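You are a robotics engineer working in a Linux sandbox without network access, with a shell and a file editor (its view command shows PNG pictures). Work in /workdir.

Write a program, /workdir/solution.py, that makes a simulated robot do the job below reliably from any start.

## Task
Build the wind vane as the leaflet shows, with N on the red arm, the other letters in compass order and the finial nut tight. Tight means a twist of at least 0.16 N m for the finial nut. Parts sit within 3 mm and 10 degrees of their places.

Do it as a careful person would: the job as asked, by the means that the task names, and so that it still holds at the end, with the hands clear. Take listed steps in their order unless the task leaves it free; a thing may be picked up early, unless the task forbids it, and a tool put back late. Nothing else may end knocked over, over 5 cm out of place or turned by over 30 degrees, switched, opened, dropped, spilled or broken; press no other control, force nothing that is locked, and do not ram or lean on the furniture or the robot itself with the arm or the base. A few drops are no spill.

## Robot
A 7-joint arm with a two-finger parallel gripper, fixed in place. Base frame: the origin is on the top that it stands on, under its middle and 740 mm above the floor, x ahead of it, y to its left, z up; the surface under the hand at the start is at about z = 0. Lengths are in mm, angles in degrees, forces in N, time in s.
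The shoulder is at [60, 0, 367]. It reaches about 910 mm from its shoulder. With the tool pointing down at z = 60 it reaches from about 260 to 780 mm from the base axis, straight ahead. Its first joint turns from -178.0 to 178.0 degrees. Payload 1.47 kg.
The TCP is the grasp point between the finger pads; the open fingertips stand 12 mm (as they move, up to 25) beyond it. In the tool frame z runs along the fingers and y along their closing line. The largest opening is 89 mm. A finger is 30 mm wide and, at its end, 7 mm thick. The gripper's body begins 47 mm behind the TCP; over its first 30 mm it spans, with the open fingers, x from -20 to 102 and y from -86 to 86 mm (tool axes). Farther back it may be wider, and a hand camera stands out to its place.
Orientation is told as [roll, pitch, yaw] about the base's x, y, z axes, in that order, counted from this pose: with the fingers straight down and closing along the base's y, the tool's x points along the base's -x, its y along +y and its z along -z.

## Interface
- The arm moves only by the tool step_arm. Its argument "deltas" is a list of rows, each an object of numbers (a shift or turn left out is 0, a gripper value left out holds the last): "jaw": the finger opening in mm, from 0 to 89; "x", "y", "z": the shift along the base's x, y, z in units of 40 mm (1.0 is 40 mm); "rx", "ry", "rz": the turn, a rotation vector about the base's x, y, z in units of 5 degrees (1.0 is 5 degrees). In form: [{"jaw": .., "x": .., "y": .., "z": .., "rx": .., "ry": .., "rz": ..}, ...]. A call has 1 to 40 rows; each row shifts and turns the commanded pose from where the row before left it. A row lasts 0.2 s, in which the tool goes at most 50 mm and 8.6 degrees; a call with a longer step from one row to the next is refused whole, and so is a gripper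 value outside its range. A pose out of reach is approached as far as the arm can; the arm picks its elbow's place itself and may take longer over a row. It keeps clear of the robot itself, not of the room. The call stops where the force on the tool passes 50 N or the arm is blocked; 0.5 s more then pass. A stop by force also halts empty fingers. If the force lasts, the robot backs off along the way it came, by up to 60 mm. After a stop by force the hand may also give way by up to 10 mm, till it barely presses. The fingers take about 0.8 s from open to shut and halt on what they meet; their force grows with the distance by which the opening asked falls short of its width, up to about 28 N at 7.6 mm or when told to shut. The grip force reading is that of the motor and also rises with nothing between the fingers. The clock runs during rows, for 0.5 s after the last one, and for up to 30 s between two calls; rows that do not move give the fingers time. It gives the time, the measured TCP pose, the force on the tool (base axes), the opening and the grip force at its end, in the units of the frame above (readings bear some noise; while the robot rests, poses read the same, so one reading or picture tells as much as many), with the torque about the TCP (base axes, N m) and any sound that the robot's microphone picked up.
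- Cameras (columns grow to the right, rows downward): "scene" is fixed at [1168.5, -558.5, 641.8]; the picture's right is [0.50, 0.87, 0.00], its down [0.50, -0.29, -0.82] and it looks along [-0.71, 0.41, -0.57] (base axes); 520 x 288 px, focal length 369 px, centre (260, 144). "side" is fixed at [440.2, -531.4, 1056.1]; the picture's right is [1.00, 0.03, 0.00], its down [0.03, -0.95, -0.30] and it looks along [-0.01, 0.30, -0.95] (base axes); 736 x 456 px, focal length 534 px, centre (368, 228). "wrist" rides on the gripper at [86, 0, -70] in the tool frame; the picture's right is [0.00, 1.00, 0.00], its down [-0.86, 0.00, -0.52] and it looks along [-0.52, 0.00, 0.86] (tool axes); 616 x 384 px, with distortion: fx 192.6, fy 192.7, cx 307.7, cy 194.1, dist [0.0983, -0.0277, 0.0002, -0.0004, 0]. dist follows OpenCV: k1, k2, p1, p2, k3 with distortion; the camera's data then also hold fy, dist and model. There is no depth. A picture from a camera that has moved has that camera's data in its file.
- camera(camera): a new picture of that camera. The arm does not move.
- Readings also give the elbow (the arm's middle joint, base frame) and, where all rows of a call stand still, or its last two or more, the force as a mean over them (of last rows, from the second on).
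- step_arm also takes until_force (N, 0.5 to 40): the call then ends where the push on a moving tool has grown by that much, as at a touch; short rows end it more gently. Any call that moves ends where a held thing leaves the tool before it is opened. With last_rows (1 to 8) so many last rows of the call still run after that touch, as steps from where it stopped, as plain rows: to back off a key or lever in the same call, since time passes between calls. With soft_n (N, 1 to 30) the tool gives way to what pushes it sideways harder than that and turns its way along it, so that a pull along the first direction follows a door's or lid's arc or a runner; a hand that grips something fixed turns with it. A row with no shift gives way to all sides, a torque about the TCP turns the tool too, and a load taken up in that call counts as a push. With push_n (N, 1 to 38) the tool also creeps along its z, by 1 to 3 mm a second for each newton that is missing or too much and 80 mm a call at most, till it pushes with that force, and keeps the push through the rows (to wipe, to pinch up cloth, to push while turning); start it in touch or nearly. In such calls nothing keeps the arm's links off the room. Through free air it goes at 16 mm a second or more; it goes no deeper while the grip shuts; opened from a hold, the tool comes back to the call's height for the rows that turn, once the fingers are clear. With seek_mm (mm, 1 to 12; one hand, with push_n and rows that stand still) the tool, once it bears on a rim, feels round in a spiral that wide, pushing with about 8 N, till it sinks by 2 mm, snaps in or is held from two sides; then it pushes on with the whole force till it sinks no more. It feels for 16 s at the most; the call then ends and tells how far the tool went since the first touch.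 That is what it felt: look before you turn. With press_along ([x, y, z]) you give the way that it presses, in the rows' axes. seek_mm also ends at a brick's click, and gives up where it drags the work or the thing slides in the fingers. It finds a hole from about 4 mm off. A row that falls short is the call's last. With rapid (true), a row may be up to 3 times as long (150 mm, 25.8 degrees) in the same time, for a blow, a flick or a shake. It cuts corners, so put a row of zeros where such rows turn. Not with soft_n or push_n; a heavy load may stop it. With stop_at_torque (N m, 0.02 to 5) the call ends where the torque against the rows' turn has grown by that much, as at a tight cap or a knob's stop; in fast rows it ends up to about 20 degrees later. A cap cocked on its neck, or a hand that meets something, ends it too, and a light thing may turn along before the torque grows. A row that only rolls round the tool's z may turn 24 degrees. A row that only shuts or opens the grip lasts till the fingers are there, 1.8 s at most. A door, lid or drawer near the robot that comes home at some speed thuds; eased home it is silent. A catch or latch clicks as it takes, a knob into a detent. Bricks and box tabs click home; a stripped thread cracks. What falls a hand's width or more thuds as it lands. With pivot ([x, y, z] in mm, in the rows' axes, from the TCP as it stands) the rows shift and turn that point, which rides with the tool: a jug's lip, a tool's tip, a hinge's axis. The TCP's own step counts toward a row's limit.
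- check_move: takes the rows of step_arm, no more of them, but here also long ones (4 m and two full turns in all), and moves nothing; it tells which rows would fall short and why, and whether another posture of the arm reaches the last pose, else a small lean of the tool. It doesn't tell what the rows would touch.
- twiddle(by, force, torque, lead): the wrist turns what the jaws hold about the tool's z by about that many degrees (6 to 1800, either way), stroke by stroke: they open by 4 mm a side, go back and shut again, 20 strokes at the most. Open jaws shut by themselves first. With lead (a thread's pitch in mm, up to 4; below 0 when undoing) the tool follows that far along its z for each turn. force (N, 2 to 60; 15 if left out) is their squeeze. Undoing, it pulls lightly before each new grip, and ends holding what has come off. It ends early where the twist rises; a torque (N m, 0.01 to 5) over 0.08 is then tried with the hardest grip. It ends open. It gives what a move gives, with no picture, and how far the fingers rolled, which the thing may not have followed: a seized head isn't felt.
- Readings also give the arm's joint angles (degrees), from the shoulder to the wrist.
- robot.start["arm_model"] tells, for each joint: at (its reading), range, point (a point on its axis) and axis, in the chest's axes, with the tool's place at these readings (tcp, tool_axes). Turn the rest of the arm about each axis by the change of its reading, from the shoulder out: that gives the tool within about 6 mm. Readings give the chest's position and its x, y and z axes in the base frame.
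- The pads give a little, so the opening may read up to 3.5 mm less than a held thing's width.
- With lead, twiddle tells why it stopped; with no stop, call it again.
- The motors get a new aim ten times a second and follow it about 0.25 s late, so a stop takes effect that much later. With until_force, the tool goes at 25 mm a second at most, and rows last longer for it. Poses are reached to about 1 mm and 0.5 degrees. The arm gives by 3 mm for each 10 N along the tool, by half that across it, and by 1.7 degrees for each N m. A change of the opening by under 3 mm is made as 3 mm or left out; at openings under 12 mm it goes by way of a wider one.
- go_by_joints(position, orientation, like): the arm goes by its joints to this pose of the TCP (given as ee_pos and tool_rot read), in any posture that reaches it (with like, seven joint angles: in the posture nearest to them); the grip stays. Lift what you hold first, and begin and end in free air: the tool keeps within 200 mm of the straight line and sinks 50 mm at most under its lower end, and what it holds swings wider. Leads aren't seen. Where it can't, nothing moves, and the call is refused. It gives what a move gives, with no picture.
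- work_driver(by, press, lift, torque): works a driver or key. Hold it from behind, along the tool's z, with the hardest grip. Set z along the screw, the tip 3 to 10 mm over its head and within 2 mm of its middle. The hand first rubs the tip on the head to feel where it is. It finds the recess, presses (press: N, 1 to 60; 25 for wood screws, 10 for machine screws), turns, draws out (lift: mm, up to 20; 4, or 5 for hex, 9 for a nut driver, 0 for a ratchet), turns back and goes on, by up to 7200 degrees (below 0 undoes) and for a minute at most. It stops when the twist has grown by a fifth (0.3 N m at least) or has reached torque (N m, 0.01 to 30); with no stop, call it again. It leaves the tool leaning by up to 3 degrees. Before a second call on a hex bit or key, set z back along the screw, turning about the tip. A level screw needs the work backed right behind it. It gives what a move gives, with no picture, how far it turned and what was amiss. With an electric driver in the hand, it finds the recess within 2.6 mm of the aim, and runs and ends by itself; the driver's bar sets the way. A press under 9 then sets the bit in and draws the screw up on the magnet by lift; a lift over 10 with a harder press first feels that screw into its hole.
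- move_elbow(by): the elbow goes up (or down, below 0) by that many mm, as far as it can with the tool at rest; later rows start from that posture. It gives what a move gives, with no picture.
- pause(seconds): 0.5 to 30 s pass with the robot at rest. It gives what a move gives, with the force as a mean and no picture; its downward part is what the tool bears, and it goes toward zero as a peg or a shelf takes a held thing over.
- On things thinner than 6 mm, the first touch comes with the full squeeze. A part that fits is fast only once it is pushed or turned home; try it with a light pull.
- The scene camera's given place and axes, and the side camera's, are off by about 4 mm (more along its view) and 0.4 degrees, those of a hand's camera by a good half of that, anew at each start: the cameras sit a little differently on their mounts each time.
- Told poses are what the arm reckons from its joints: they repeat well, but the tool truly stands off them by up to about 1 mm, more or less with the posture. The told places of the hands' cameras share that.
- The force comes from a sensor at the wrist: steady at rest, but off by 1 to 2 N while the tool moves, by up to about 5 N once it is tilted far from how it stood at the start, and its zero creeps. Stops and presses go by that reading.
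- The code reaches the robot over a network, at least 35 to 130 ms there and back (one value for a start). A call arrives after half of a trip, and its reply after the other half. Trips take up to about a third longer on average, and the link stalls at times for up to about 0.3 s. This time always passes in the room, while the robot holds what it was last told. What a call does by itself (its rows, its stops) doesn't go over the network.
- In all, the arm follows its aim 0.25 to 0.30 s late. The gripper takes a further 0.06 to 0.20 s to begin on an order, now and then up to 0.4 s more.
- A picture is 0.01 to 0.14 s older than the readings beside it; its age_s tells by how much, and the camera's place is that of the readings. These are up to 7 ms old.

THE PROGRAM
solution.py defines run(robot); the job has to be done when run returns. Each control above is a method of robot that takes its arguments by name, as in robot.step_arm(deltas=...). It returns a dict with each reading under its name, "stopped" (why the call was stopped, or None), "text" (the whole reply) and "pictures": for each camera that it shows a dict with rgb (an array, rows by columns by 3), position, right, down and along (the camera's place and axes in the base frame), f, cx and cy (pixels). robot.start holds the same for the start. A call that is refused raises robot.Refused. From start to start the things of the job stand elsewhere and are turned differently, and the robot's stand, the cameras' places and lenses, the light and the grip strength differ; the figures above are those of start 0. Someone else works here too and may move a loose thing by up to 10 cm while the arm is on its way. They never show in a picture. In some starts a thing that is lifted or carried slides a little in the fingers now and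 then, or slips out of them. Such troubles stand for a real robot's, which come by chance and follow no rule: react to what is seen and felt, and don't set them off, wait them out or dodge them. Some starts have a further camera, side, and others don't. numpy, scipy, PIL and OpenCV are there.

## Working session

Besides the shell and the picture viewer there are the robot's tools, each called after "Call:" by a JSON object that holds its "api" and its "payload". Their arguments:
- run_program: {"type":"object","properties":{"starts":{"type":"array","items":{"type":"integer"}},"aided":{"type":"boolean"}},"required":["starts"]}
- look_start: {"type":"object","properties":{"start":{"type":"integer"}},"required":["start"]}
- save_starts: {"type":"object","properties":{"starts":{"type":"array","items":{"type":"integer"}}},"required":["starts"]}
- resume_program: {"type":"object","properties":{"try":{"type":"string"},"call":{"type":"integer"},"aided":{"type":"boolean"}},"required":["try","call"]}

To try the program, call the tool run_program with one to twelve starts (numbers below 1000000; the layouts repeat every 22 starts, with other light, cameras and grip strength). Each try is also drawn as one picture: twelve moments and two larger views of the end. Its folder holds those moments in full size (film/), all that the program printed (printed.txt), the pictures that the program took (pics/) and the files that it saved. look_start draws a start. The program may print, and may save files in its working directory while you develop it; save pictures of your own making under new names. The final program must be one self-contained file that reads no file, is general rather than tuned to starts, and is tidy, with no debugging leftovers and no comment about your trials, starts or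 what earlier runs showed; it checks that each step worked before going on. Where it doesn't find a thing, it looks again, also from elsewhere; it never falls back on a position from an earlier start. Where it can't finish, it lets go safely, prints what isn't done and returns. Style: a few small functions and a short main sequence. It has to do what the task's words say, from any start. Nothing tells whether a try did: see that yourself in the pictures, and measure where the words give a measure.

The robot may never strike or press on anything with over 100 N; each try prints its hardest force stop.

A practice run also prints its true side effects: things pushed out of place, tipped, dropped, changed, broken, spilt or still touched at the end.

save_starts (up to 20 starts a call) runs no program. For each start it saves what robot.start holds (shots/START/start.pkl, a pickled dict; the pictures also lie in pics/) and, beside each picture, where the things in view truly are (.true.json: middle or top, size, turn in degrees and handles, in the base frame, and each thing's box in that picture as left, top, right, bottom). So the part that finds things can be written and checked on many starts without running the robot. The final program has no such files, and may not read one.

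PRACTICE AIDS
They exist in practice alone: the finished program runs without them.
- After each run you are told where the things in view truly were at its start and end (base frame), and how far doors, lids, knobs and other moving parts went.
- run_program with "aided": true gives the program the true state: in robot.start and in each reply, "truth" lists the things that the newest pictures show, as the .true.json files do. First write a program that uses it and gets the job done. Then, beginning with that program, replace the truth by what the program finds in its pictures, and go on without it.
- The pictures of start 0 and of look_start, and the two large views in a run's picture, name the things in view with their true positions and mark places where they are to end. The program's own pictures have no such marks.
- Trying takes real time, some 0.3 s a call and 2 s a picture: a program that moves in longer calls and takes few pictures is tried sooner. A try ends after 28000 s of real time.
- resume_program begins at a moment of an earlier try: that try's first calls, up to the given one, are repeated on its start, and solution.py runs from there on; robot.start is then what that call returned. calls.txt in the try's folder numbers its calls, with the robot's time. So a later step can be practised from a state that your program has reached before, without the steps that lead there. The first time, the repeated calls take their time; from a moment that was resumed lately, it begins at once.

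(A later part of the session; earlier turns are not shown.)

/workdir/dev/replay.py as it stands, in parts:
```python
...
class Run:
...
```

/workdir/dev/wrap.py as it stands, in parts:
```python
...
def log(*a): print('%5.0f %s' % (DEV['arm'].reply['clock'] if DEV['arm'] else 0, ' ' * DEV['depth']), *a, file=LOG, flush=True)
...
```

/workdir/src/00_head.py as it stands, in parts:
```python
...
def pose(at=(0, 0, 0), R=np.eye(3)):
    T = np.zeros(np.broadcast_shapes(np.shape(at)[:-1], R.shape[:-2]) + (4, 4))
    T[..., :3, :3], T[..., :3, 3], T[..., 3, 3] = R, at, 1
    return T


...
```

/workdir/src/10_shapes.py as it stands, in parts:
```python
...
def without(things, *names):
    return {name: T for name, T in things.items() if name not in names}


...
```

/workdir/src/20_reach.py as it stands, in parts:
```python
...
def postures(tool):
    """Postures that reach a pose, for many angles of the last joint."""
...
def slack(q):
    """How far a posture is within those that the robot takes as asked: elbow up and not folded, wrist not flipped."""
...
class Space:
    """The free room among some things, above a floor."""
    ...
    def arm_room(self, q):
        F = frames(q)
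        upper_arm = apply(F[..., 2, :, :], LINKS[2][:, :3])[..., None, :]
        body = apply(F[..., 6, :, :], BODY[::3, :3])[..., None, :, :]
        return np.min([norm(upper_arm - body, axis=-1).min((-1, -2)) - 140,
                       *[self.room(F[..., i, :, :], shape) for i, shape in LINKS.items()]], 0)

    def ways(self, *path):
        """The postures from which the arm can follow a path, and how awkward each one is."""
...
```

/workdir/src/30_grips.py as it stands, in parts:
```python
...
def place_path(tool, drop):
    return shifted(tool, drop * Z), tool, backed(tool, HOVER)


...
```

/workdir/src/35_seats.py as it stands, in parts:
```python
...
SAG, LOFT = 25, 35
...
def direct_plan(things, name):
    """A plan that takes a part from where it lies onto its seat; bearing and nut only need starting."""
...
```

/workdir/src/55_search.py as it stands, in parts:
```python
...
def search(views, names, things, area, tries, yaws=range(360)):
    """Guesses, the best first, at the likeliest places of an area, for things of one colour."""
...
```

View /tmp/o.png

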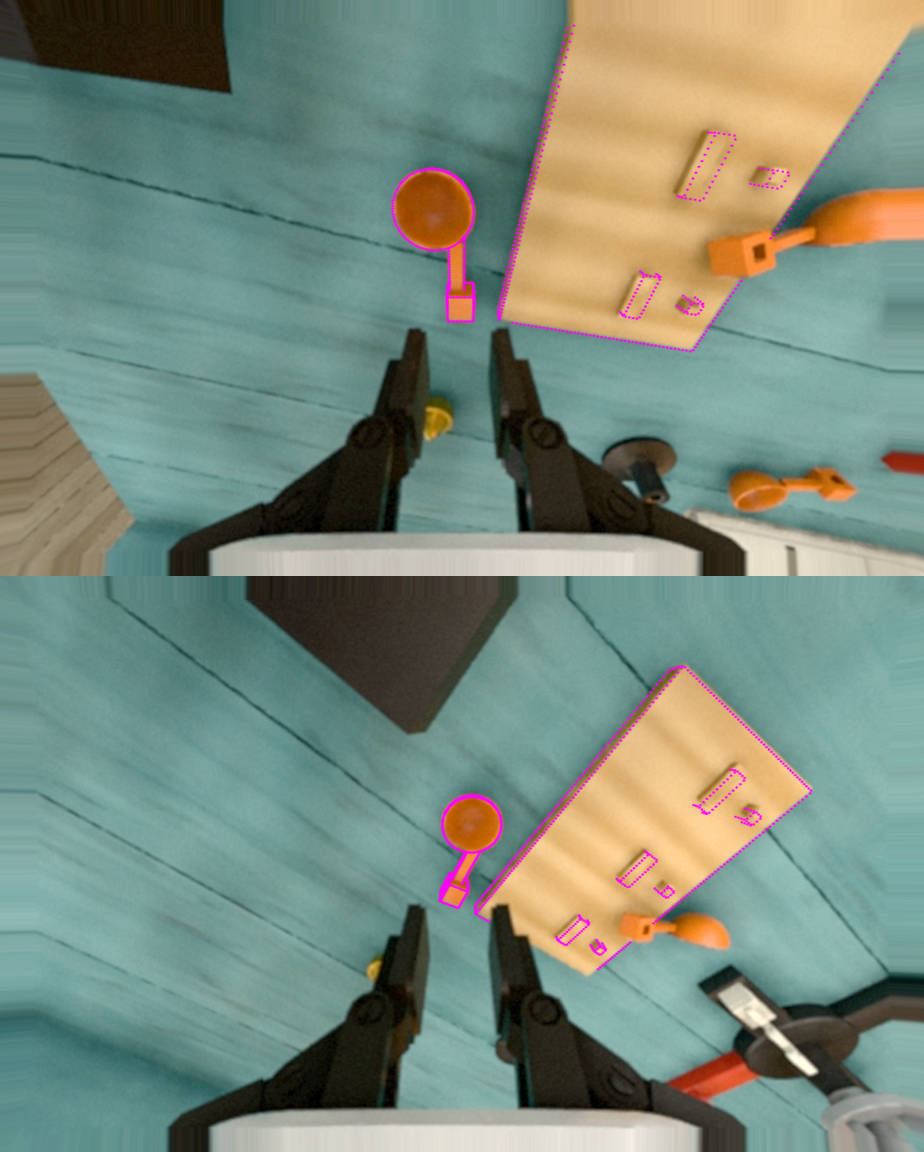

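```bash
cd /workdir; cat > /tmp/a.py <<'EOF'
exec(open('/workdir/dev/replay.py').read())
for run,n,name in (('042_start132',78,'scoop 1'),('042_start134',112,'scoop 2'),('042_start129',92,'scoop 1')):
    R=Run(run); th=R.by[n]['things']; p=direct_plan(th,name)
    if not p: print(run,'none'); continue
    sp=Space(without(th,name))
    for d in ((0,0,0),(1,0,0),(-1,0,0),(0,0,1),(0,0,-1),(2,0,0),(-2,0,0),(0,0,2),(0,0,-2)):
        tool=p.place@p.hold.tool@pose(d); path=place_path(tool,11.5+LOFT)
        q,a=sp.ways(*path); Q=postures(path[0])
        print(run,d,'postures',len(Q),'ways',len(q),'slack',slack(q).round(1)[:4] if len(q) else '', 'room',sp.arm_room(q).round(1)[:4] if len(q) else '', 'awk',a.round()[:3])
    q,a=sp.ways(*place_path(p.place@p.hold.tool,11.5+LOFT)); print(q[:2])
EOF
python /tmp/a.py; grep -n -B12 '!! route out of reach' runs/042_start129/log.txt | cut -c1-150 | grep -E 'fit|plan'
```

```text
042_start132 (0, 0, 0) postures 27 ways 26 slack [ 3.  6.  9. 12.] room [20. 20. 20. 20.] awk [102.  84.  83.]
042_start132 (1, 0, 0) postures 27 ways 26 slack [ 3.  6.  9. 12.] room [20. 20. 20. 20.] awk [102.  84.  84.]
042_start132 (-1, 0, 0) postures 27 ways 0 slack  room  awk []
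042_start132 (0, 0, 1) postures 27 ways 26 slack [ 3.  6.  9. 12.] room [20. 20. 20. 20.] awk [102.  84.  83.]
042_start132 (0, 0, -1) postures 27 ways 0 slack  room  awk []
042_start132 (2, 0, 0) postures 27 ways 27 slack [ 3.  6.  9. 12.] room [20. 20. 20. 20.] awk [102.  84.  84.]
042_start132 (-2, 0, 0) postures 27 ways 0 slack  room  awk []
042_start132 (0, 0, 2) postures 27 ways 26 slack [ 3.  6.  9. 12.] room [20. 20. 20. 20.] awk [102.  84.  83.]
042_start132 (0, 0, -2) postures 27 ways 0 slack  room  awk []
[[  -6.49   31.86   26.27  127.24  -55.98   86.85 -165.  ]
 [ -17.51   35.91   38.05  126.59  -60.3    92.64 -162.  ]]
042_start134 (0, 0, 0) postures 22 ways 21 slack [12.   8.2  4.8  2.6] room [20. 20. 20. 20.] awk [153. 140. 152.]
042_start134 (1, 0, 0) postures 22 ways 21 slack [12.   8.5  5.   2.7] room [20. 20. 20. 20.] awk [153. 140. 151.]
042_start134 (-1, 0, 0) postures 22 ways 0 slack  room  awk []
042_start134 (0, 0, 1) postures 22 ways 21 slack [12.   7.8  4.5  2.3] room [20. 20. 20. 20.] awk [154. 140. 154.]
042_start134 (0, 0, -1) postures 22 ways 21 slack [12.   8.6  5.1  2.9] room [20. 20. 20. 20.] awk [152. 140. 150.]
042_start134 (2, 0, 0) postures 24 ways 23 slack [12.   8.7  5.2  2.9] room [20. 20. 20. 20.] awk [152. 141. 150.]
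042_start134 (-2, 0, 0) postures 22 ways 0 slack  room  awk []
042_start134 (0, 0, 2) postures 22 ways 21 slack [12.   7.4  4.2  2.1] room [20. 20. 20. 20.] awk [154. 139. 156.]
042_start134 (0, 0, -2) postures 24 ways 0 slack  room  awk []
[[-106.64   51.55   64.79  130.16   81.98   12.17 -156.  ]
 [-109.78   57.04   68.65  130.91   75.74    6.69 -153.  ]]
042_start129 (0, 0, 0) postures 27 ways 27 slack [24. 27. 30. 33.] room [20. 20. 20. 20.] awk [0. 0. 0.]
042_start129 (1, 0, 0) postures 27 ways 27 slack [24. 27. 30. 33.] room [20. 20. 20. 20.] awk [0. 0. 0.]
042_start129 (-1, 0, 0) postures 27 ways 0 slack  room  awk []
042_start129 (0, 0, 1) postures 27 ways 27 slack [24. 27. 30. 33.] room [20. 20. 20. 20.] awk [0. 0. 0.]
042_start129 (0, 0, -1) postures 27 ways 27 slack [24. 27. 30. 33.] room [20. 20. 20. 20.] awk [0. 0. 0.]
042_start129 (2, 0, 0) postures 27 ways 27 slack [24. 27. 30. 33.] room [20. 20. 20. 20.] awk [0. 0. 0.]
042_start129 (-2, 0, 0) postures 28 ways 0 slack  room  awk []
042_start129 (0, 0, 2) postures 27 ways 27 slack [24. 27. 30. 33.] room [20. 20. 20. 20.] awk [0. 0. 0.]
042_start129 (0, 0, -2) postures 27 ways 0 slack  room  awk []
[[ -21.35   48.1   -22.88   95.23   76.83   83.96 -144.  ]
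 [ -37.31   45.35   -2.03   96.03   65.29   73.41 -141.  ]]
481- 1000   direct_plan scoop 1
482- 1000   -> direct_plan Plan(Hold(w36 c37 skew0) lean 60 at [ 565.3 -144.8   68.1] up [0. 0. 1.]) 0s
484- 1005    fit scoop 1 [92] share 0.56 moved [-1.1  2.2 -1.1] [-1.4 -0.9  0.2] err[-1.6  3.1 -2.6][ 3. -0. -0.]
```

```bash
cd /workdir; for r in 128 131 134; do echo "== $r"; n=$(grep -n '!! confirm it does not' runs/042_start$r/log.txt | head -1 | cut -d: -f1); s=$(head -$n runs/042_start$r/log.txt | grep -n ' grip scoop' | tail -1 | cut -d: -f1); sed -n "${s},${n}p" runs/042_start$r/log.txt | sed -E 's/; the commanded pose[^[]*//' | cut -c1-190; done
```

```text
== 128
  892   grip scoop 2 Hold(w36 c51 skew0)
  899    fit scoop 2 [75] share 0.55 moved [-0.4 -0.9 -0.9] [-0.1 -0.9  1. ] err[ 0.1 -0.8 -2.2][1. 2. 0.]
  904    shut 33.2 F [-0.1  0.4  0.7] lean 28
  907   slide_on scoop 2 Plan(Hold(w36 c51 skew0) lean 63 at [417.6 197.7  68.3] up [-0. -0.  1.])
  907    carry scoop 2 Plan(Hold(w36 c51 skew0) lean 63 at [417.6 197.7  68.3] up [-0. -0.  1.]) 11.5
  916    INHAND scoop 2 76 lean 63 camup 0.8 nominal err[ 1.7 -2.5  0.2][-0. -0.  2.] used err[ 3.3 -2.3 -2.2][ 1. -0.  1.] w 33.2
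  916    fit cross [76] share 0.43 moved [-0.8  0.8  0.6] [0.1 0.  0.3] err[-0.5  0.4  1.2][ 0. -0.  0.]
  916    fit hub [76] share 0.51 moved [ 0.3 -0.2  0.3] [-0.   0.   1.6] err[-0.2  1.2  1.5][0. 2.]
  919    . 0.0 [356.3 205.  115.8] F [0.2 0.6 0.2] 33.2
  919    lower 6
  920     . [ 0.2  0.1 -2.7] [356.2 205.2 113.2] F [-0.1  0.6  0. ] 33.2
  922     . [ 0.3 -0.1 -0.9] [357.6 205.6 112.2] F [0. 1. 0.] 33.2
  923     . [-0.7 -0.4 -0.9] [356.9 204.1 112.3] F [0.1 1.1 0.1] 33.2
  925     . [-0.2  0.7 -0.9] [356.6 205.  111.3] F [ 0.1  0.7 -0.1] 33.2
  926     . [ 0.   0.1 -0.9] [356.8 205.1 110.1] F [0.2 0.9 0.3] 33.2
  928     . [ 0.   0.  -0.9] [356.7 205.2 109. ] F [-0.3  0.6  0.3] 33.2
  929     . [-0.1  0.  -0.9] [356.6 205.2 107.9] F [-0.1  1.  -0.2] 33.2
  930     . [-0.   0.1 -0.9] [356.6 205.1 107.9] F [0.1 0.6 0.1] 33.2
  932     . [-0.   0.  -0.9] [356.8 205.2 107.1] F [ 0.1  0.6 -0.2] 33.2
  933     . [-0.   0.  -0.9] [356.8 205.3 106.1] F [0.  0.9 1. ] 33.2
  935     . [-0.   0.  -4.5] [356.5 205.5 104.3] F [-2.1  0.1  7.9] 33.2
  935    -> lower True 0s
  935    turn_hub Hold(w36 c51 skew0)
  935    release scoop 2 Hold(w36 c51 skew0)
  939    confirm scoop 2
  949     -> look views[77, 78] 1s
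  949     fit cross [77, 78] share 0.55 moved [ 0.8 -0.7 -0.5] [ 0.  -0.1  0.1] err[ 0.3 -0.3  0.7][ 0. -0.  0.]
  949     spin hub [-0.1 -0.  -2.7] err[0.3 0.9 0.8][ 0. -1.] yaw on cross -4
  949     fit scoop 2 [77, 78] share 0.11 moved [-0.7  0.  -0.2] [ 0.2 -0.   1.8] err[  1.   -1.7 -46.3][ 0. -0.  3.]
  949     lose scoop 2
  969     -> look views[79, 80, 81] 1s
  969     fit cross [79, 80, 81] share 0.51 moved [ 0.7  0.2 -0.5] [-0.   0.2 -0.3] err[ 1.  -0.1  0.2][ 0. -0.  0.]
  969     spin hub [0.3 0.  2.4] err[ 1.2  0.8 -0.2][0. 1.] yaw on cross -2
  969     lose scoop 2
  969    !! confirm it does not sit on its seat
== 131
  927   grip scoop 2 Hold(w36 c47 skew0)
  934    fit scoop 2 [78] share 0.61 moved [ 2.1 -2.2 -0.8] [ 0.7  2.  -0.7] err[ 2.6 -1.8 -3.4][-3. -2. -1.]
  939    shut 35.5 F [-0.1 -0.2  3.1] lean 33
  942   slide_on scoop 2 Plan(Hold(w36 c47 skew0) lean 60 at [453.3 161.4  66.9] up [0. 0. 1.])
  942    carry scoop 2 Plan(Hold(w36 c47 skew0) lean 60 at [453.3 161.4  66.9] up [0. 0. 1.]) 11.5
  951    INHAND scoop 2 79 lean 60 camup 0.9 nominal err[ 0.8 -5.4  0.2][-0.  0. -5.] used err[ 1.2 -4.5 -5.5][-10.  -1.   0.] w 35.5
  951    fit cross [79] share 0.50 moved [-0.3 -1.3 -0.3] [-0.1  0.  -0.2] err[ 0.5 -1.  -1.3][-0. -0. -0.]
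  951    fit hub [79] share 0.36 moved [0.1 0.3 0.1] [-0.   0.  -1.2] err[ 0.6 -0.8 -1.3][0. 0.]
  951    sounded scoop 2 0.47 err[-281.2 -192.    17.5][ 111. -114.  -33.] scoop 2 0.44 err[-283.8 -192.3  -15.7][ 110. -114.  -33.] scoop 2 0.44 err[-283.9 -192.3  -15.6][ 110. -114.  -33.]
  955     . 0.0 [399.1 169.8 112.8] F [-0.1  0.  -0.3] 35.5
  955     lower inf
  956      . [-0.  -0.1 -0.9] [399.2 170.1 111.6] F [-0.1 -0.3  0. ] 35.5
  958      . [-0.1 -0.3 -0.9] [399.2 169.9 110.6] F [-0.3 -0.3 -0.3] 35.5
  959      . [-0.1 -0.2 -0.9] [399.7 168.8 109.5] F [ 0.  -0.3 -0.5] 35.5
  960      . [ 0.  -0.  -0.9] [399.7 168.9 109.5] F [ 0.  -0.2 -0.6] 35.5
  962      . [ 0.  -0.  -0.9] [399.6 169.  108.6] F [-0.1  0.1 -0.6] 35.5
  963      . [ 0.   0.  -0.9] [399.1 169.9 107.3] F [-0.1  0.  -0.2] 35.5
  964      . [ 0.   0.  -0.9] [399. 170. 107.] F [-0.1  0.4  0.3] 35.5
  966      . [ 0.   0.1 -0.9] [398.9 170.  106.9] F [-0.3  0.4  0.2] 35.5
  967      . [-0.   0.1 -0.9] [399.4 169.7 106.7] F [-1.1  0.5  2.5] 35.5
  967     -> lower True 0s
  969     . [0. 0. 4.] [399.4 169.4 108.8] F [-0.2  0.3 -0.7] 35.5
  969    FELT nominal [-0.2  1.2  5.7] seen [-0.  -0.  -0.4]
  971    . 0.0 [397.2 174.2 113.3] F [-0.1 -0.3 -0.7] 35.5
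  971    lower 6
  972     . [ 0.1  0.3 -3.1] [397.7 174.9 109.9] F [ 0.1  0.  -0.7] 35.5
  973     . [-0.2 -0.2 -0.9] [397.9 174.7 108.7] F [-0.1  0.  -0.6] 35.5
  975     . [-0.4 -0.1 -0.9] [396.9 174.5 108.6] F [-0.1 -0.1 -0.7] 35.5
  976     . [ 0.3  0.1 -0.9] [396.9 174.4 107.8] F [-0.3  0.  -0.5] 35.5
  978     . [-0.   0.  -0.9] [396.9 174.3 106.7] F [ 0.  -0.2 -0.7] 35.5
  979     . [ 0.   0.  -0.9] [396.8 174.2 106.7] F [-0.1 -0.2 -0.6] 35.5
  980     . [ 0.   0.  -0.9] [397.  174.7 106. ] F [0.  0.1 0.9] 35.5
  982     . [ 0.   0.1 -0.9] [396.9 174.8 105.8] F [-0.8 -0.1  2.9] 35.5
  985     . circle 1.1 [397.4 175.1 105.4] F [0.2 0.1 2.4] 35.5
  988     . circle 1.7 [397.6 175.  105.3] F [0.4 0.3 2.3] 35.5
  988    -> lower False 0s
  990    . [0. 0. 4.] [397.3 175.  108.7] F [-0.2  0.1 -0.3] 35.5
  991    lower 6
  992     . [-0.1  0.6 -1.3] [397.  175.9 110.1] F [-0.1 -0.2 -0.2] 35.5
  994     . [-0.4 -0.4 -0.9] [396.  175.4 109. ] F [-0.1  0.3 -0.2] 35.5
  995     . [ 0.3 -0.  -0.9] [396.  175.4 109. ] F [ 0.   0.1 -0.2] 35.5
  996     . [ 0.3 -0.  -0.9] [396.8 175.7 108. ] F [-0.2  0.3 -0.5] 35.5
  998     . [-0.   0.1 -0.9] [397.3 175.1 106.9] F [-0.1 -0.1 -0.5] 35.5
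  999     . [ 0.   0.  -0.9] [397.3 174.8 106.1] F [ 0.1  0.2 -0.5] 35.5
 1000     . [ 0.   0.1 -0.9] [397.2 174.9 105.6] F [-0.3 -0.2  1.7] 35.5
 1004     . circle 1.1 [396.9 175.1 105.7] F [-0.3 -0.5 -0.2] 35.5
 1005     . [-0.  -0.  -0.9] [397.  175.6 104.9] F [-0.5 -0.5  1.9] 35.5
 1008     . circle 1.7 [397.1 175.5 104.6] F [0.7 0.8 0.7] 35.5
 1010     . [ 0.1  0.2 -0.9] [397.1 175.6 104.4] F [-0.3  0.6  2.4] 35.5
 1010    -> lower False 0s
 1012    . [0. 0. 4.] [397.  175.4 107.2] F [ 0.   0.  -0.7] 35.5
 1013    lower 6
 1014     . [-0.3 -0.1 -1.7] [397.7 173.6 110.5] F [-0.1  0.3 -0.7] 35.5
 1015     . [-0.1 -0.5 -0.9] [397.9 173.2 109.4] F [ 0.2  0.1 -0.7] 35.5
 1017     . [-0.3 -0.2 -0.9] [397.2 171.9 108.6] F [ 0.1  0.1 -0.6] 35.5
 1018     . [ 0.2  0.7 -0.9] [397.9 173.4 108.3] F [ 0.3  0.1 -0.4] 35.5
 1020     . [-0.3 -0.4 -0.9] [396.7 173.1 107. ] F [-0.1  0.  -0.7] 35.5
 1021     . [ 0.   0.  -0.9] [397.4 172.1 106.2] F [-0.3  0.1 -0.4] 35.5
 1022     . [-0.   0.1 -0.9] [397.5 172.2 105.7] F [-0.2  0.1  0.2] 35.5
 1024     . [-0.   0.1 -0.9] [397.3 172.4 105.5] F [-0.9 -0.3  2.5] 35.5
 1027     . circle 1.1 [397.1 172.7 105.3] F [-0.4  0.   0. ] 35.5
 1028     . [-0.   0.  -0.9] [397.1 172.8 105. ] F [-1.1 -0.1  2.4] 35.5
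 1032     . circle 1.7 [397.5 172.5 104.4] F [ 0.9 -0.4  2.2] 35.5
 1032    -> lower False 0s
 1033    . [0. 0. 4.] [397.2 172.3 107.2] F [ 0.2  0.1 -0.9] 35.5
 1036    carry scoop 2 Plan(Hold(w36 c47 skew0) lean 60 at [453.1 160.2  66.7] up [-0.  0.  1.]) 11.5
 1037    INHAND scoop 2 80 lean 60 camup 0.9 nominal err[ 1.3 -6.4  0.3][-0.  0. -5.] used err[ 2.1 -4.7 -5.4][-15.  -2.   1.] w 35.5
 1037    fit cross [80] share 0.50 moved [ 0.3  0.6 -0.2] [-0.   0.   0.1] err[ 0.8 -0.5 -1.5][-0. -0. -0.]
 1037    fit hub [80] share 0.39 moved [0.1 0.1 0. ] [0.  0.  1.2] err[ 0.8 -0.4 -1.5][  0. -28.]
 1037    sounded scoop 2 0.40 err[-280.8 -192.    17.7][ 107. -110.  -38.] scoop 2 0.41 err[-284.  -192.5  -15.8][ 110. -113.  -33.] scoop 2 0.42 err[-284.4 -192.5  -15.5][ 109. -114.  -33.]
 1040     . 0.0 [398.5 169.2 114.8] F [ 0.1 -0.1 -0.8] 35.5
 1040     lower inf
 1042      . [ 0.1 -0.1 -0.9] [398.3 169.1 113.5] F [-0.2  0.2 -0.7] 35.5
 1043      . [ 0.2  0.  -0.9] [398.5 169.2 112.4] F [ 0.   0.1 -0.4] 35.5
 1045      . [ 0.1 -0.1 -0.9] [398.4 169.3 111.3] F [ 0.   0.1 -0.5] 35.5
 1046      . [-0.   0.  -0.9] [398.4 169.2 111.2] F [ 0.   0.  -0.5] 35.5
 1048      . [-0.   0.  -0.9] [398.4 169.  110.3] F [ 0.   0.1 -0.5] 35.5
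 1049      . [-0.   0.  -0.9] [398.4 169.2 109.3] F [-0.3 -0.1 -0.4] 35.5
 1050      . [-0.1  0.  -0.9] [398.4 169.2 108.2] F [ 0.  -0.2 -0.4] 35.5
 1052      . [-0.  -0.  -0.9] [398.4 169.4 107. ] F [-0.1 -0.4 -0.7] 35.5
 1053      . [-0.  -0.  -0.9] [398.4 169.4 107.1] F [-0.1 -0.3 -0.6] 35.5
 1054      . [-0.  -0.  -0.9] [398.3 169.2 105.9] F [ 0.1 -0.2 -0.8] 35.5
 1056      . [ 0.  -0.  -0.9] [398.4 169.3 105.9] F [-1.2 -0.5  3.3] 35.5
 1056     -> lower True 0s
 1057     . [0. 0. 4.] [398.8 169.3 108.7] F [ 0.1 -0.1 -0.6] 35.5
 1057    FELT nominal [-0.1 -1.8  2.9] seen [-0.  0. -3.]
 1059    . 0.0 [397.4 173.6 112.1] F [-0.1 -0.4 -0.5] 35.5
 1059    lower 6
 1060     . [ 0.2  0.2 -3. ] [397.9 173.7 109.5] F [ 0.2  0.  -0.4] 35.5
 1062     . [-0.2  0.1 -0.9] [397.7 173.7 108.4] F [ 0.   0.1 -0.5] 35.5
 1063     . [-0.   0.1 -0.9] [397.8 173.9 107.4] F [-0.1 -0.2 -0.6] 35.5
 1065     . [-0.1 -0.  -0.9] [397.7 173.8 107.4] F [-0.2 -0.1 -0.4] 35.5
 1066     . [-0.   0.  -0.9] [397.1 174.9 106.1] F [-0.2  0.  -0.6] 35.5
 1067     . [-0.   0.1 -0.9] [397.1 174.9 105.6] F [-0.5 -0.1  0.3] 35.5
 1069     . [-0.1  0.  -0.9] [397.4 174.5 105.4] F [-1.1  0.3  2.1] 35.5
 1072     . circle 1.1 [397.7 174.  105. ] F [-0.6  0.3  3.1] 35.5
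 1076     . circle 1.7 [397.8 173.8 104.4] F [-0.4 -0.1 -0.6] 35.5
 1077     . [-0.   0.  -0.9] [397.6 174.1 103.3] F [-0.1 -0.1 -0.6] 35.5
 1078     . [ 0.   0.  -0.9] [397.6 174.  103.3] F [ 0.  -0.1 -0.6] 35.5
 1080     . [ 0.   0.  -0.9] [397.5 174.3 102.4] F [ 0.1  0.2 -0.4] 35.5
 1081     . [ 0.   0.1 -4.7] [397.8 174.3  97.2] F [-0.2 -0.2 -0.4] 35.5
 1082     . [-0.   0.  -0.9] [397.8 174.4  96.7] F [-0.6 -0.2  1.3] 35.5
 1082    -> lower True 0s
 1082    turn_hub Hold(w36 c47 skew0)
 1082    release scoop 2 Hold(w36 c47 skew0)
 1086    confirm scoop 2
 1103     -> look views[81, 82] 2s
 1103     fit cross [81, 82] share 0.52 moved [-0.1  0.7  0.5] [ 0.1 -0.1  0.3] err[ 0.7  0.2 -1. ][ 0. -0.  0.]
 1103     spin hub [-0.2  0.1 48.1] err[ 0.   0.1 -1.2][0. 1.] yaw on cross -71
 1103     fit scoop 2 [81, 82] share 0.16 moved [2.3 1.1 1.1] [-0.   0.4  2.6] err[-52.3  -9.6   2.3][ -0.   0. -68.]
 1103     lose scoop 2
 1121     -> look views[83, 84, 85] 1s
 1121     fit cross [83, 84, 85] share 0.50 moved [-0.1 -0.2  0.5] [-0.1  0.1 -0.2] err[ 0.6  0.  -0.5][-0. -0. -0.]
 1121     spin hub [ 0.3 -0.1 -0.2] err[ 0.1 -0.  -0.9][0. 0.] yaw on cross -72
 1121     lose scoop 2
 1121    !! confirm it does not sit on its seat
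== 134
  985   grip scoop 2 Hold(w36 c26 skew0)
  995    fit scoop 2 [80] share 0.65 moved [-0.   0.4 -0.3] [-0.8 -0.2 -0.3] err[ 0.3  0.3 -0.9][20. 12.  3.]
 1000    shut 35.5 F [2.3 0.7 4.6] lean 24
 1003   slide_on scoop 2 Plan(Hold(w36 c26 skew0) lean 0 at [ 508.9 -218.5   68.1] up [-0. -0.  1.])
 1003    carry scoop 2 Plan(Hold(w36 c26 skew0) lean 0 at [ 508.9 -218.5   68.1] up [-0. -0.  1.]) 11.5
 1015    INHAND scoop 2 81 lean 0 camup 0.0 nominal err[ 0.5 -0.  -0.1][0. 0. 1.] used err[ 2.4  0.1 -1.6][-5.  1. -4.] w 35.5
 1015    fit cross [81] share 0.55 moved [ 0.  -0.1  0.7] [-0.1 -0.  -0.1] err[ 0.3 -0.4  1.4][-0.  0. -0.]
 1015    fit hub [81] share 0.52 moved [-0.6  0.5 -0.7] [-0.2  0.   0.1] err[-0.2  0.1  0.8][ 0. -0.]
 1019    . 0.0 [ 503.5 -274.8  123.3] F [-0.3  0.2 -0.5] 35.5
 1019    lower 6
 1021     . [-0.1 -0.4 -3.1] [ 503.2 -275.   119.6] F [ 0.1  0.9 -0.7] 35.5
 1022     . [ 0.2 -0.3 -0.9] [ 504.  -275.5  119.6] F [-0.2  0.8 -0.7] 35.5
 1024     . [-0.4  0.1 -0.9] [ 503.4 -276.2  118.7] F [-0.3  1.  -0.6] 35.5
 1025     . [ 0.   0.6 -0.9] [ 503.2 -274.9  117.4] F [ 0.1  0.7 -0.7] 35.5
 1026     . [ 0.1  0.1 -0.9] [ 503.2 -274.9  117.4] F [-0.1  0.6 -0.5] 35.5
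 1028     . [ 0.   0.1 -0.9] [ 503.1 -275.1  116.3] F [ 0.1  0.9 -0.3] 35.5
 1029     . [ 0.1  0.1 -0.9] [ 503.2 -274.9  115.1] F [ 0.3  0.8 -0.3] 35.5
 1031     . [ 0.1  0.1 -0.9] [ 503.1 -275.1  114.4] F [ 0.1  0.9 -0.3] 35.5
 1032     . [ 0.1  0.1 -0.9] [ 503.1 -275.1  114.4] F [ 0.2  0.9 -0.6] 35.5
 1034     . [ 0.1  0.1 -0.9] [ 503.2 -275.   113.3] F [ 0.2  0.8 -0.6] 35.5
 1035     . [ 0.1  0.1 -4.6] [ 503.6 -275.9  111.3] F [-1.4  0.   6.1] 35.5
 1035    -> lower True 0s
 1035    turn_hub Hold(w36 c26 skew0)
 1035    release scoop 2 Hold(w36 c26 skew0)
 1039    confirm scoop 2
 1046     -> look views[82, 83] 1s
 1046     fit cross [82, 83] share 0.50 moved [ 0.1  0.2 -0.2] [-0.  -0.   0.1] err[ 0.5 -0.2  1.3][-0.  0. -0.]
 1046     spin hub [ 0.  -0.  -0.2] err[0.  0.  0.7][ 0. -1.] yaw on cross 117
 1046     fit scoop 2 [82, 83] share 0.14 moved [ 0.5  0.4 -0.3] [-0.2  0.   1.7] err[  1.3   0.2 -46.3][-0.  0.  2.]
 1046     lose scoop 2
 1064     -> look views[84, 85, 86] 2s
 1064     fit cross [84, 85, 86] share 0.52 moved [-0.2 -0.1 -0.7] [ 0.   0.1 -0. ] err[ 0.3 -0.3  0.5][-0.  0. -0.]
 1064     spin hub [0.1 0.  0.5] err[-0.2  0.1  0.2][ 0. -0.] yaw on cross 118
 1064     lose scoop 2
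 1064    !! confirm it does not sit on its seat
```

```bash
cd /workdir; cat > dev/lefts.py <<'EOF'
# height left above the goal when a slide-on ended, and whether the part then sat
import re,glob,sys,numpy as np,collections
out=collections.defaultdict(list)
for f in sorted(glob.glob('/workdir/runs/04*/log.txt')+glob.glob('/workdir/runs/039*/log.txt')):
    L=open(f).read().split('\n'); name=None
    for i,l in enumerate(L):
        if ' slide_on ' in l and 'Plan' in l: name=l.split('slide_on ')[1].split(' Plan')[0]
        if l.endswith('lower 6') and L[i-1].split()[1:3]==['.','0.0']: z0=float(re.search(r'\[([^\]]*)\]',L[i-1]).group(1).split()[2])
        if '-> lower True' in l and any('release' in x for x in L[i+1:i+4]) and name and [x for x in L[:i] if ' lower ' in x and '->' not in x][-1].endswith('lower 6'):
            m=re.findall(r'\[([^\]]*)\]',L[i-1]); z=float(m[-2].split()[2]); F=float(m[-1].split()[2])
            above={'hub':86,'cover':64,'vane':34}.get(name,11.5)
            end=next(x for x in L[i:] if ' advance ' in x or 'END' in x)
            out[name.split()[0] if len(name)>1 else 'letter'].append((round(z-(z0-above-5),1),F,'!!' in end,f.split('/')[3]))
for k,v in out.items():
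    a=np.array([x[0] for x in v if not x[2]]); print(k,len(a),'ok: hist -1..7',np.histogram(a,np.arange(-1,8))[0],'bad',[x for x in v if x[2]])
EOF
python dev/lefts.py; cat dev/inhand2.py | head -60; ls /tmp/ih*.pkl
```

```text
# caches all guesses (with cup turns in every view) for scoop cases
exec(open('/workdir/dev/replay.py').read())
from types import SimpleNamespace as NS
src=open('/workdir/src/70_steps.py').read(); i=src.index('def seen_in_hand'); j=src.index('def lower')
exec(src[i:j].replace(" and unit(sight)[2] < -0.6","").replace("(0, -4, -8, -12, 4, 8)","(0, -4, -8, -12, 4, 8, 12, -16)"))
half=int(sys.argv[1]); runs={}; rows=[]
for k,(run,n,true,tilt) in enumerate(pickle.load(open('/workdir/dev/inhand.pkl','rb'))):
    if int(run.split('start')[1])%2!=half: continue
    if run not in runs: runs={run:Run(run)}
    R=runs[run]; st=R.by[n]; name,hold=st['held'],Hold(*st['hold'])
    if kind(name)!='scoop': continue
    v=R.view(n); sc=NS(arm=NS(tool=st['tool']),things=st['things'])
    def err(T):
        D=inverse(true)@T; return np.r_[apply(D,np.array([[0,0,7.]]))[0]-7*Z,heading(D[:3,0])]
    G=seen_in_hand(sc,v,name,hold); nom=st['tool']@inverse(hold.tool)
    rows.append(dict(run=run[4:],n=n,w=hold.width,sight=unit(middle_of(name,nom)-v.camera[:3,3])[2],nom=err(nom),score=np.array([g.score for g in G]),err=np.array([err(st['tool']@g.pose) for g in G])))
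pickle.dump(rows,open(f'/tmp/ih{half}.pkl','wb'))
/tmp/ih0.pkl
/tmp/ih1.pklTraceback (most recent call last):
  File "/workdir/dev/lefts.py", line 10, in <module>
    m=re.findall(r'\[([^\]]*)\]',L[i-1]); z=float(m[-2].split()[2]); F=float(m[-1].split()[2])
                                                  ~^^^^
IndexError: list index out of range
```

```bash
cd /workdir; sed -i "s/m=re.findall(r'\\\\\[(\[^\\\\\]\]\*)\\\\\]',L\[i-1\]);/m=re.findall(r'\\\\[([^\\\\]]*)\\\\]',[x for x in L[:i] if ' . ' in x][-1]);/" dev/lefts.py; grep -n 'findall' dev/lefts.py; python dev/lefts.py; cat dev/inhand.py
```

```text
10:            m=re.findall(r'\[([^\]]*)\]',[x for x in L[:i] if ' . ' in x][-1]); z=float(m[-2].split()[2]); F=float(m[-1].split()[2])
letter 174 ok: hist -1..7 [51 71 37  7  2  4  0  0] bad [(16.6, -0.3, True, '040_start106')]
hub 43 ok: hist -1..7 [18 15  0  0  0  0  0  0] bad []
scoop 128 ok: hist -1..7 [63 51  5  1  1  1  0  0] bad [(0.6, 3.8, True, '040_start110'), (5.0, 7.9, True, '042_start128'), (1.1, 1.3, True, '042_start131'), (4.5, 6.1, True, '042_start134')]
cover 42 ok: hist -1..7 [16 22  2  1  0  0  0  0] bad []
vane 42 ok: hist -1..7 [19 17  0  1  0  0  0  0] bad []
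# usage: inhand.py scoop|other [file with variants]: error of seen_in_hand at the part's foot
exec(open('/workdir/dev/replay.py').read())
from types import SimpleNamespace as NS
np.set_printoptions(precision=1,suppress=True,linewidth=200)
VARIANTS={'now':seen_in_hand}
if len(sys.argv)>2: exec(open(sys.argv[2]).read())
runs={}; rows=[]
for run,n,true,tilt in pickle.load(open('/workdir/dev/inhand.pkl','rb')):
    if run not in runs: runs={run:Run(run)}
    R=runs[run]; st=R.by[n]; name,hold=st['held'],Hold(*st['hold'])
    if (kind(name)=='scoop')!=(sys.argv[1]=='scoop'): continue
    v=R.view(n); sc=NS(arm=NS(tool=st['tool']),things=st['things'])
    def err(T):
        D=inverse(true)@T; yaw=heading(D[:3,0]) if kind(name) in 'scoop N E S W vane' else 0
        at=apply(D,np.array([[0,0,7.]]))[0]-7*Z
        return np.r_[at,(yaw+90)%180-90,np.degrees(np.arccos(T[2,2].clip(-1,1)))-tilt]
    if os.environ.get('STEEP') and unit(true[:3,3]-v.camera[:3,3])[2]>-.6: continue
    rows.append((run[4:],n,name,lean(st['tool']),st['tool'][2,0],tilt,[err(st['tool']@inverse(hold.tool))]+[err(st['tool']@f(sc,v,name,hold)) for f in VARIANTS.values()]))
E=np.array([r[-1] for r in rows]); xy=norm(E[:,:,:2]-np.median(E[:,1:,:2],(0,1))*0,axis=2)
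for k,label in enumerate(['nominal',*VARIANTS]):
    print('%-8s'%label,'mean',E[:,k].mean(0),'sd',E[:,k].std(0),'xy 50/75/90/100',np.percentile(xy[:,k],[50,75,90,100]),'>2.5:',(xy[:,k]>2.5).sum(),'of',len(xy))
for r,x in zip(rows,xy):
    if x[-1]>3 : print(*r[:3],'lean %.0f up %.1f tilt %.0f'%r[3:6],r[6][0],r[6][-1])
pickle.dump(rows,open('/tmp/rows.pkl','wb'))
```

```bash
cd /workdir; cat dev/inserts.py; ls dev | tr '\n' ' '
```

```text
import re,sys,glob
# per insertion: lowers, circles, time
from collections import defaultdict
part=sys.argv[1]
for r in sys.argv[2:]:
    L=open(f'/workdir/runs/{r}/log.txt').read().split('\n'); cur=None; out=[]
    for l in L:
        m=re.match(r'\s*(\d+)\s+(slide_on|screw_on_nut|fit_bearing) (\w+)[ \d]*Plan\(Hold\(w(\d+) c(\d+).*lean (\d+)',l)
        if m: cur=dict(p=m[3],t=int(m[1]),w=m[4],lean=m[6],low=0,circ=0,looks=0,res='?',err='') ; out.append(cur); continue
        if not cur: continue
        if re.match(r'\s*\d+\s+lower',l): cur['low']+=1
        if 'circle' in l: cur['circ']+=1
        if 'INHAND' in l:
            cur['looks']+=1
            if not cur['err']: cur['err']=re.sub(r'\s+',' ',l.split('used')[1].split(']')[0])[4:]+']'
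        if '!!' in l: cur['res']='FAIL '+l.split('!!')[1].strip()[:40]; cur=None; continue
        if re.match(r'\s*\d+\s+confirm',l): cur['res']=''
        if re.match(r'\s*\d+\s+(advance|END)',l): cur=None
    print(r[4:],' | '.join(f"w{c['w']} l{c['lean']} {c['low']}/{c['circ']} {c['err'] if c['low']>1 or part!='all' else ''}{c['res']}" if part!='all' else f"{c['p'][:3]} {c['low']}/{c['circ']}{c['res']}" for c in out if c['p']==part or part=='all'))
an1.py base.py brief.sh build.sh c1.py carries.py colours.pkl data.py disc.py drops.py e1.py flip.py heights.py hops.py inhand.pkl inhand.py inhand2.py inhand_make.py inserts.py kin.py layouts.py leaf.py lefts.py lib.py m.png m2.png moved.pkl moved.py offline.py ovl.py p1.py p2.py pcommon.py plot.py present.py refused.py replay.py routes.py routes0.pkl routes1.pkl routes_make.py see.sh shape.py sheet.py skew.py slips.py smoke.py sub.py track.py truth.py truthpose.py tumble.py tumbled.py twid.py v_inhand.py vis.py wrap.py 
```

```bash
cd /workdir; python dev/inserts.py scoop $(ls runs | grep -E '^04[012]') | cut -c1-230; cat dev/inhand_make.py
```

```text
start104 w36 l60 1/1 [ 1. 2. -1.9] | w36 l50 1/1 [-1.4 0.5 0.1] | w36 l60 1/0 [ 0.2 -0.7 -1. ]
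start105 w36 l59 2/0 [ 1.7 1.8 -2.7] | w36 l50 2/0 [-1.3 0.5 -0.2] | w36 l20 1/0 [ 0.5 0.6 -1.5]
start106 w36 l71 0/0 FAIL travel the held thing left the tool; the | w36 l60 2/0 [ 0.3 -0.8 -0.2] | w36 l60 1/2 [-2.3 1. -4.4] | w36 l70 1/1 [ 1. 2.6 -0.6]
start107 w36 l60 1/1 [ 0.2 2. -1.8] | w36 l70 1/0 [ 1.5 -2. -0.8] | w36 l20 1/1 [-1.1 -1.1 -1.6]
start108 w36 l70 4/7 [ 1. -1.8 -1.4] | w36 l60 2/0 [-1.9 0.3 -0.6] | w36 l30 1/1 [ 0.8 0.9 -0.1]
start109 w36 l60 1/1 [ 1.3 0.7 -1.6] | w36 l60 0/0 FAIL travel the held thing left the tool; the | w36 l60 1/1 [ 1. -1.5 -1.5] | w36 l30 0/0 FAIL travel the held thing left the tool; the | w36 l50 1/1 [-1. -0.4 -0.4]
start110 w36 l49 7/12 [ 0.4 1.6 -0.1]FAIL confirm it does not sit on its seat | w36 l70 1/1 [-0.6 1.5 -0.4] | w36 l15 1/0 [ 1.7 -0.3 -0.7] | w36 l50 4/6 [-0.5 -2. -0.3]
start111 w36 l71 5/9 [ 1.3 -0.1 0.4] | w36 l60 1/1 [-1.3 0.2 -1.7] | w36 l60 2/0 [ 0.5 2.6 -2.5]
start112 w36 l1 1/0 [-0.4 -1.6 -1.9] | w36 l60 1/0 [2.4 2. 0.4] | w36 l30 1/0 [-0.2 0.4 -1. ]
start113 w36 l72 1/1 [ 0.2 -2.8 -0.8] | w36 l60 1/1 [ 0.1 0.3 -4.4] | w36 l30 2/0 [-3.8 -1.6 -0.9]
start114 w36 l60 1/1 [ 0.1 2.7 -1.6] | w36 l60 1/1 [ 1.8 0.3 -2. ] | w36 l20 1/0 [-0.8 0.2 -1.6]
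start121 w36 l60 1/2 [-1.8 0.2 -3.1] | w36 l70 2/2 [ 0.8 2.1 -1.1] | w36 l20 1/0 [ 0.6 -0.4 -0.4]
start115 w36 l70 1/2 [-1. 1.6 -1.4] | w36 l70 1/0 [ 0.8 0.1 -0.8] | w36 l60 1/0 [-0.5 -1.3 -1.6]
start116 w36 l60 2/0 [-1.1 1.2 -4.7] | w36 l60 2/0 [-2.1 -1.6 -1.7] | w36 l32 1/2 [ 1. -1.1 -0. ]
start117 w36 l60 1/1 [ 0.3 1.3 -1.6] | w36 l50 1/0 [-0.9 0.7 -0.7] | w36 l50 1/0 [ 0.6 -1.2 -2.1]
start118 w36 l59 2/0 [-2.1 0.5 0.7] | w36 l60 1/0 [ 0.9 -1.7 -2.4] | w36 l70 1/1 [ 1.7 1.2 -1.1]
start119 
start120 w36 l72 1/2 [ 0. 1.7 -0.5] | w36 l60 2/4 [-1.5 0.8 -1.1] | w36 l60 1/1 [ 0.7 -0.2 0.1]
start122 w36 l60 2/2 [ 0.3 1. -1.8] | w36 l60 1/0 [ 1. -1.5 -1.6] | w36 l30 1/2 [-1.8 0.4 0.7]
start123 w36 l68 1/1 [ 0.8 -1.4 -0.5] | w36 l61 1/2 [ 1.3 0.9 -0.6] | w36 l20 1/2 [-1.5 -1.2 -1. ]
start124 w36 l60 2/0 [ 1.7 -1.1 -3.3] | w36 l61 2/3 [ 0.3 2.7 -1.9] | w36 l40 1/1 [-1.9 -0.1 -1. ]
start125 w36 l60 2/2 [ 0.5 1.2 -1.5] | w36 l60 2/2 [ 1.5 -1.1 -3.8] | w36 l30 1/2 [-2.9 -0.8 -1.2]
start126 w36 l70 1/2 [ 0.3 0.6 -1. ] | w36 l60 1/0 [ 0.5 -2.2 0. ] | w36 l50 1/1 [-1.5 0.7 -3.2]
start127 w36 l50 1/1 [1.8 0.5 0.8] | w36 l20 1/0 [ 0.1 0.4 -2.4] | w36 l60 1/1 [-2.1 0.3 -2. ]
start128 w36 l72 1/1 [1.8 1.3 0.2] | w36 l63 1/0 [ 3.3 -2.3 -2.2]FAIL confirm it does not sit on its seat | w36 l60 2/0 [-2.4 0.3 -3.9] | w36 l50 1/0 [ 0.7 -1.2 -1. ]
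start129 w36 l60 0/0 FAIL route out of reach | w36 l60 2/2 [ 0.8 1.8 -3.5] | w36 l20 1/0 [ 0.1 -1.4 -1.9] | w36 l20 2/3 [-1.8 -1.4 0.2]
start130 w36 l58 2/0 [ 2.2 -1.7 -2.9] | w36 l60 1/1 [-2.2 -0.7 -0.9] | w36 l30 2/2 [ 2. 0.9 -0.3]
start131 w36 l50 1/0 [ 0.4 2.4 -1.6] | w36 l60 6/8 [ 1.2 -4.5 -5.5]FAIL confirm it does not sit on its seat | w36 l60 2/0 [ 2.8 -1.4 -3.8] | w36 l54 1/0 [-1.6 -1.8 -1.5]
start132 w36 l63 0/0 FAIL route out of reach | w36 l60 2/2 [ 1.5 -0. -1.3] | w36 l12 1/0 [-0.4 -0.6 -1.3] | w36 l50 1/0 [-0.7 0.8 -0.6]
start133 w36 l72 5/9 [ 0.6 -1.7 -1.8] | w36 l60 1/0 [-1.1 0.8 -0.5] | w36 l61 1/1 [ 1.5 2.1 -1.4]
start134 w36 l72 1/1 [ 0.2 -1.4 0.1] | w36 l0 1/0 [ 2.4 0.1 -1.6]FAIL confirm it does not sit on its seat | w36 l60 0/0 FAIL route out of reach | w36 l60 1/0 [1.6 1. 0. ] | w36 l30 2/2 [-1.2 0.1 1.1]
start135 w36 l60 1/2 [ 0.1 3.1 -2.5] | w36 l60 1/1 [ 1.7 -0.1 -3.8] | w36 l30 1/0 [-2.4 0.4 -0.7]
start136 w36 l49 1/0 [-0.5 1.2 -1. ] | w36 l60 1/0 [ 1.4 -0.2 -0.9] | w36 l20 4/6 [ 0. -1.2 -2.2]
start141 w36 l70 0/0 FAIL travel the held thing left the tool; the | w36 l60 1/1 [ 1.9 -0.7 -1.6] | w36 l50 6/8 [ 1.8 3.2 -0.5] | w36 l30 1/1 [-1.9 0.5 0.3]
start143 w36 l70 0/0 FAIL travel the held thing left the tool; the | w36 l30 1/1 [-0.5 -0.1 -2.3] | w36 l71 1/0 [ 1.7 1.1 -1.4] | w36 l20 1/1 [ 0.9 -1.6 -2.1]
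start146 w36 l60 1/1 [ 0.8 1.6 -2. ] | w36 l70 1/1 [ 1.5 -1.6 -1.5] | w36 l30 1/2 [-2.9 0.2 -0.4]
# collects upright in-hand cases with truth into dev/inhand.pkl
exec(open('/workdir/dev/replay.py').read())
cases=[]
for d in sorted(glob.glob('/workdir/runs/039_*')+glob.glob('/workdir/runs/04*')):
    run=os.path.basename(d)
    if not os.path.exists(d+'/states.pkl'): continue
    try: R=Run(run)
    except Exception: continue
    for st in R.states:
        if 'hold' not in st or not st['truth']: continue
        name,hold=st['held'],Hold(*st['hold']); nom=st['tool']@inverse(hold.tool)
        if nom[2,2]<.98 or norm(nom[:2,3]-st['things']['cross'][:2,3])>115: continue
        th=R.truth(st['n']); ks=[k for k in th if kind(k)==kind(name)]
        if not ks: continue
        k=min(ks,key=lambda k:norm(middle_of(k,th[k])-middle_of(k,nom)))
        if norm(middle_of(k,th[k])-middle_of(k,nom))>30 or th[k][2,2]<.9: continue
        tilt=min([t for t in st['truth'] if TRUE_NAMES.get(t['name'])==kind(name)],key=lambda t:norm(t['centre']-middle_of(k,nom)))['tilt']
        cases.append((run,st['n'],th[k],tilt))
pickle.dump(cases,open('/workdir/dev/inhand.pkl','wb')); print(len(cases))
```

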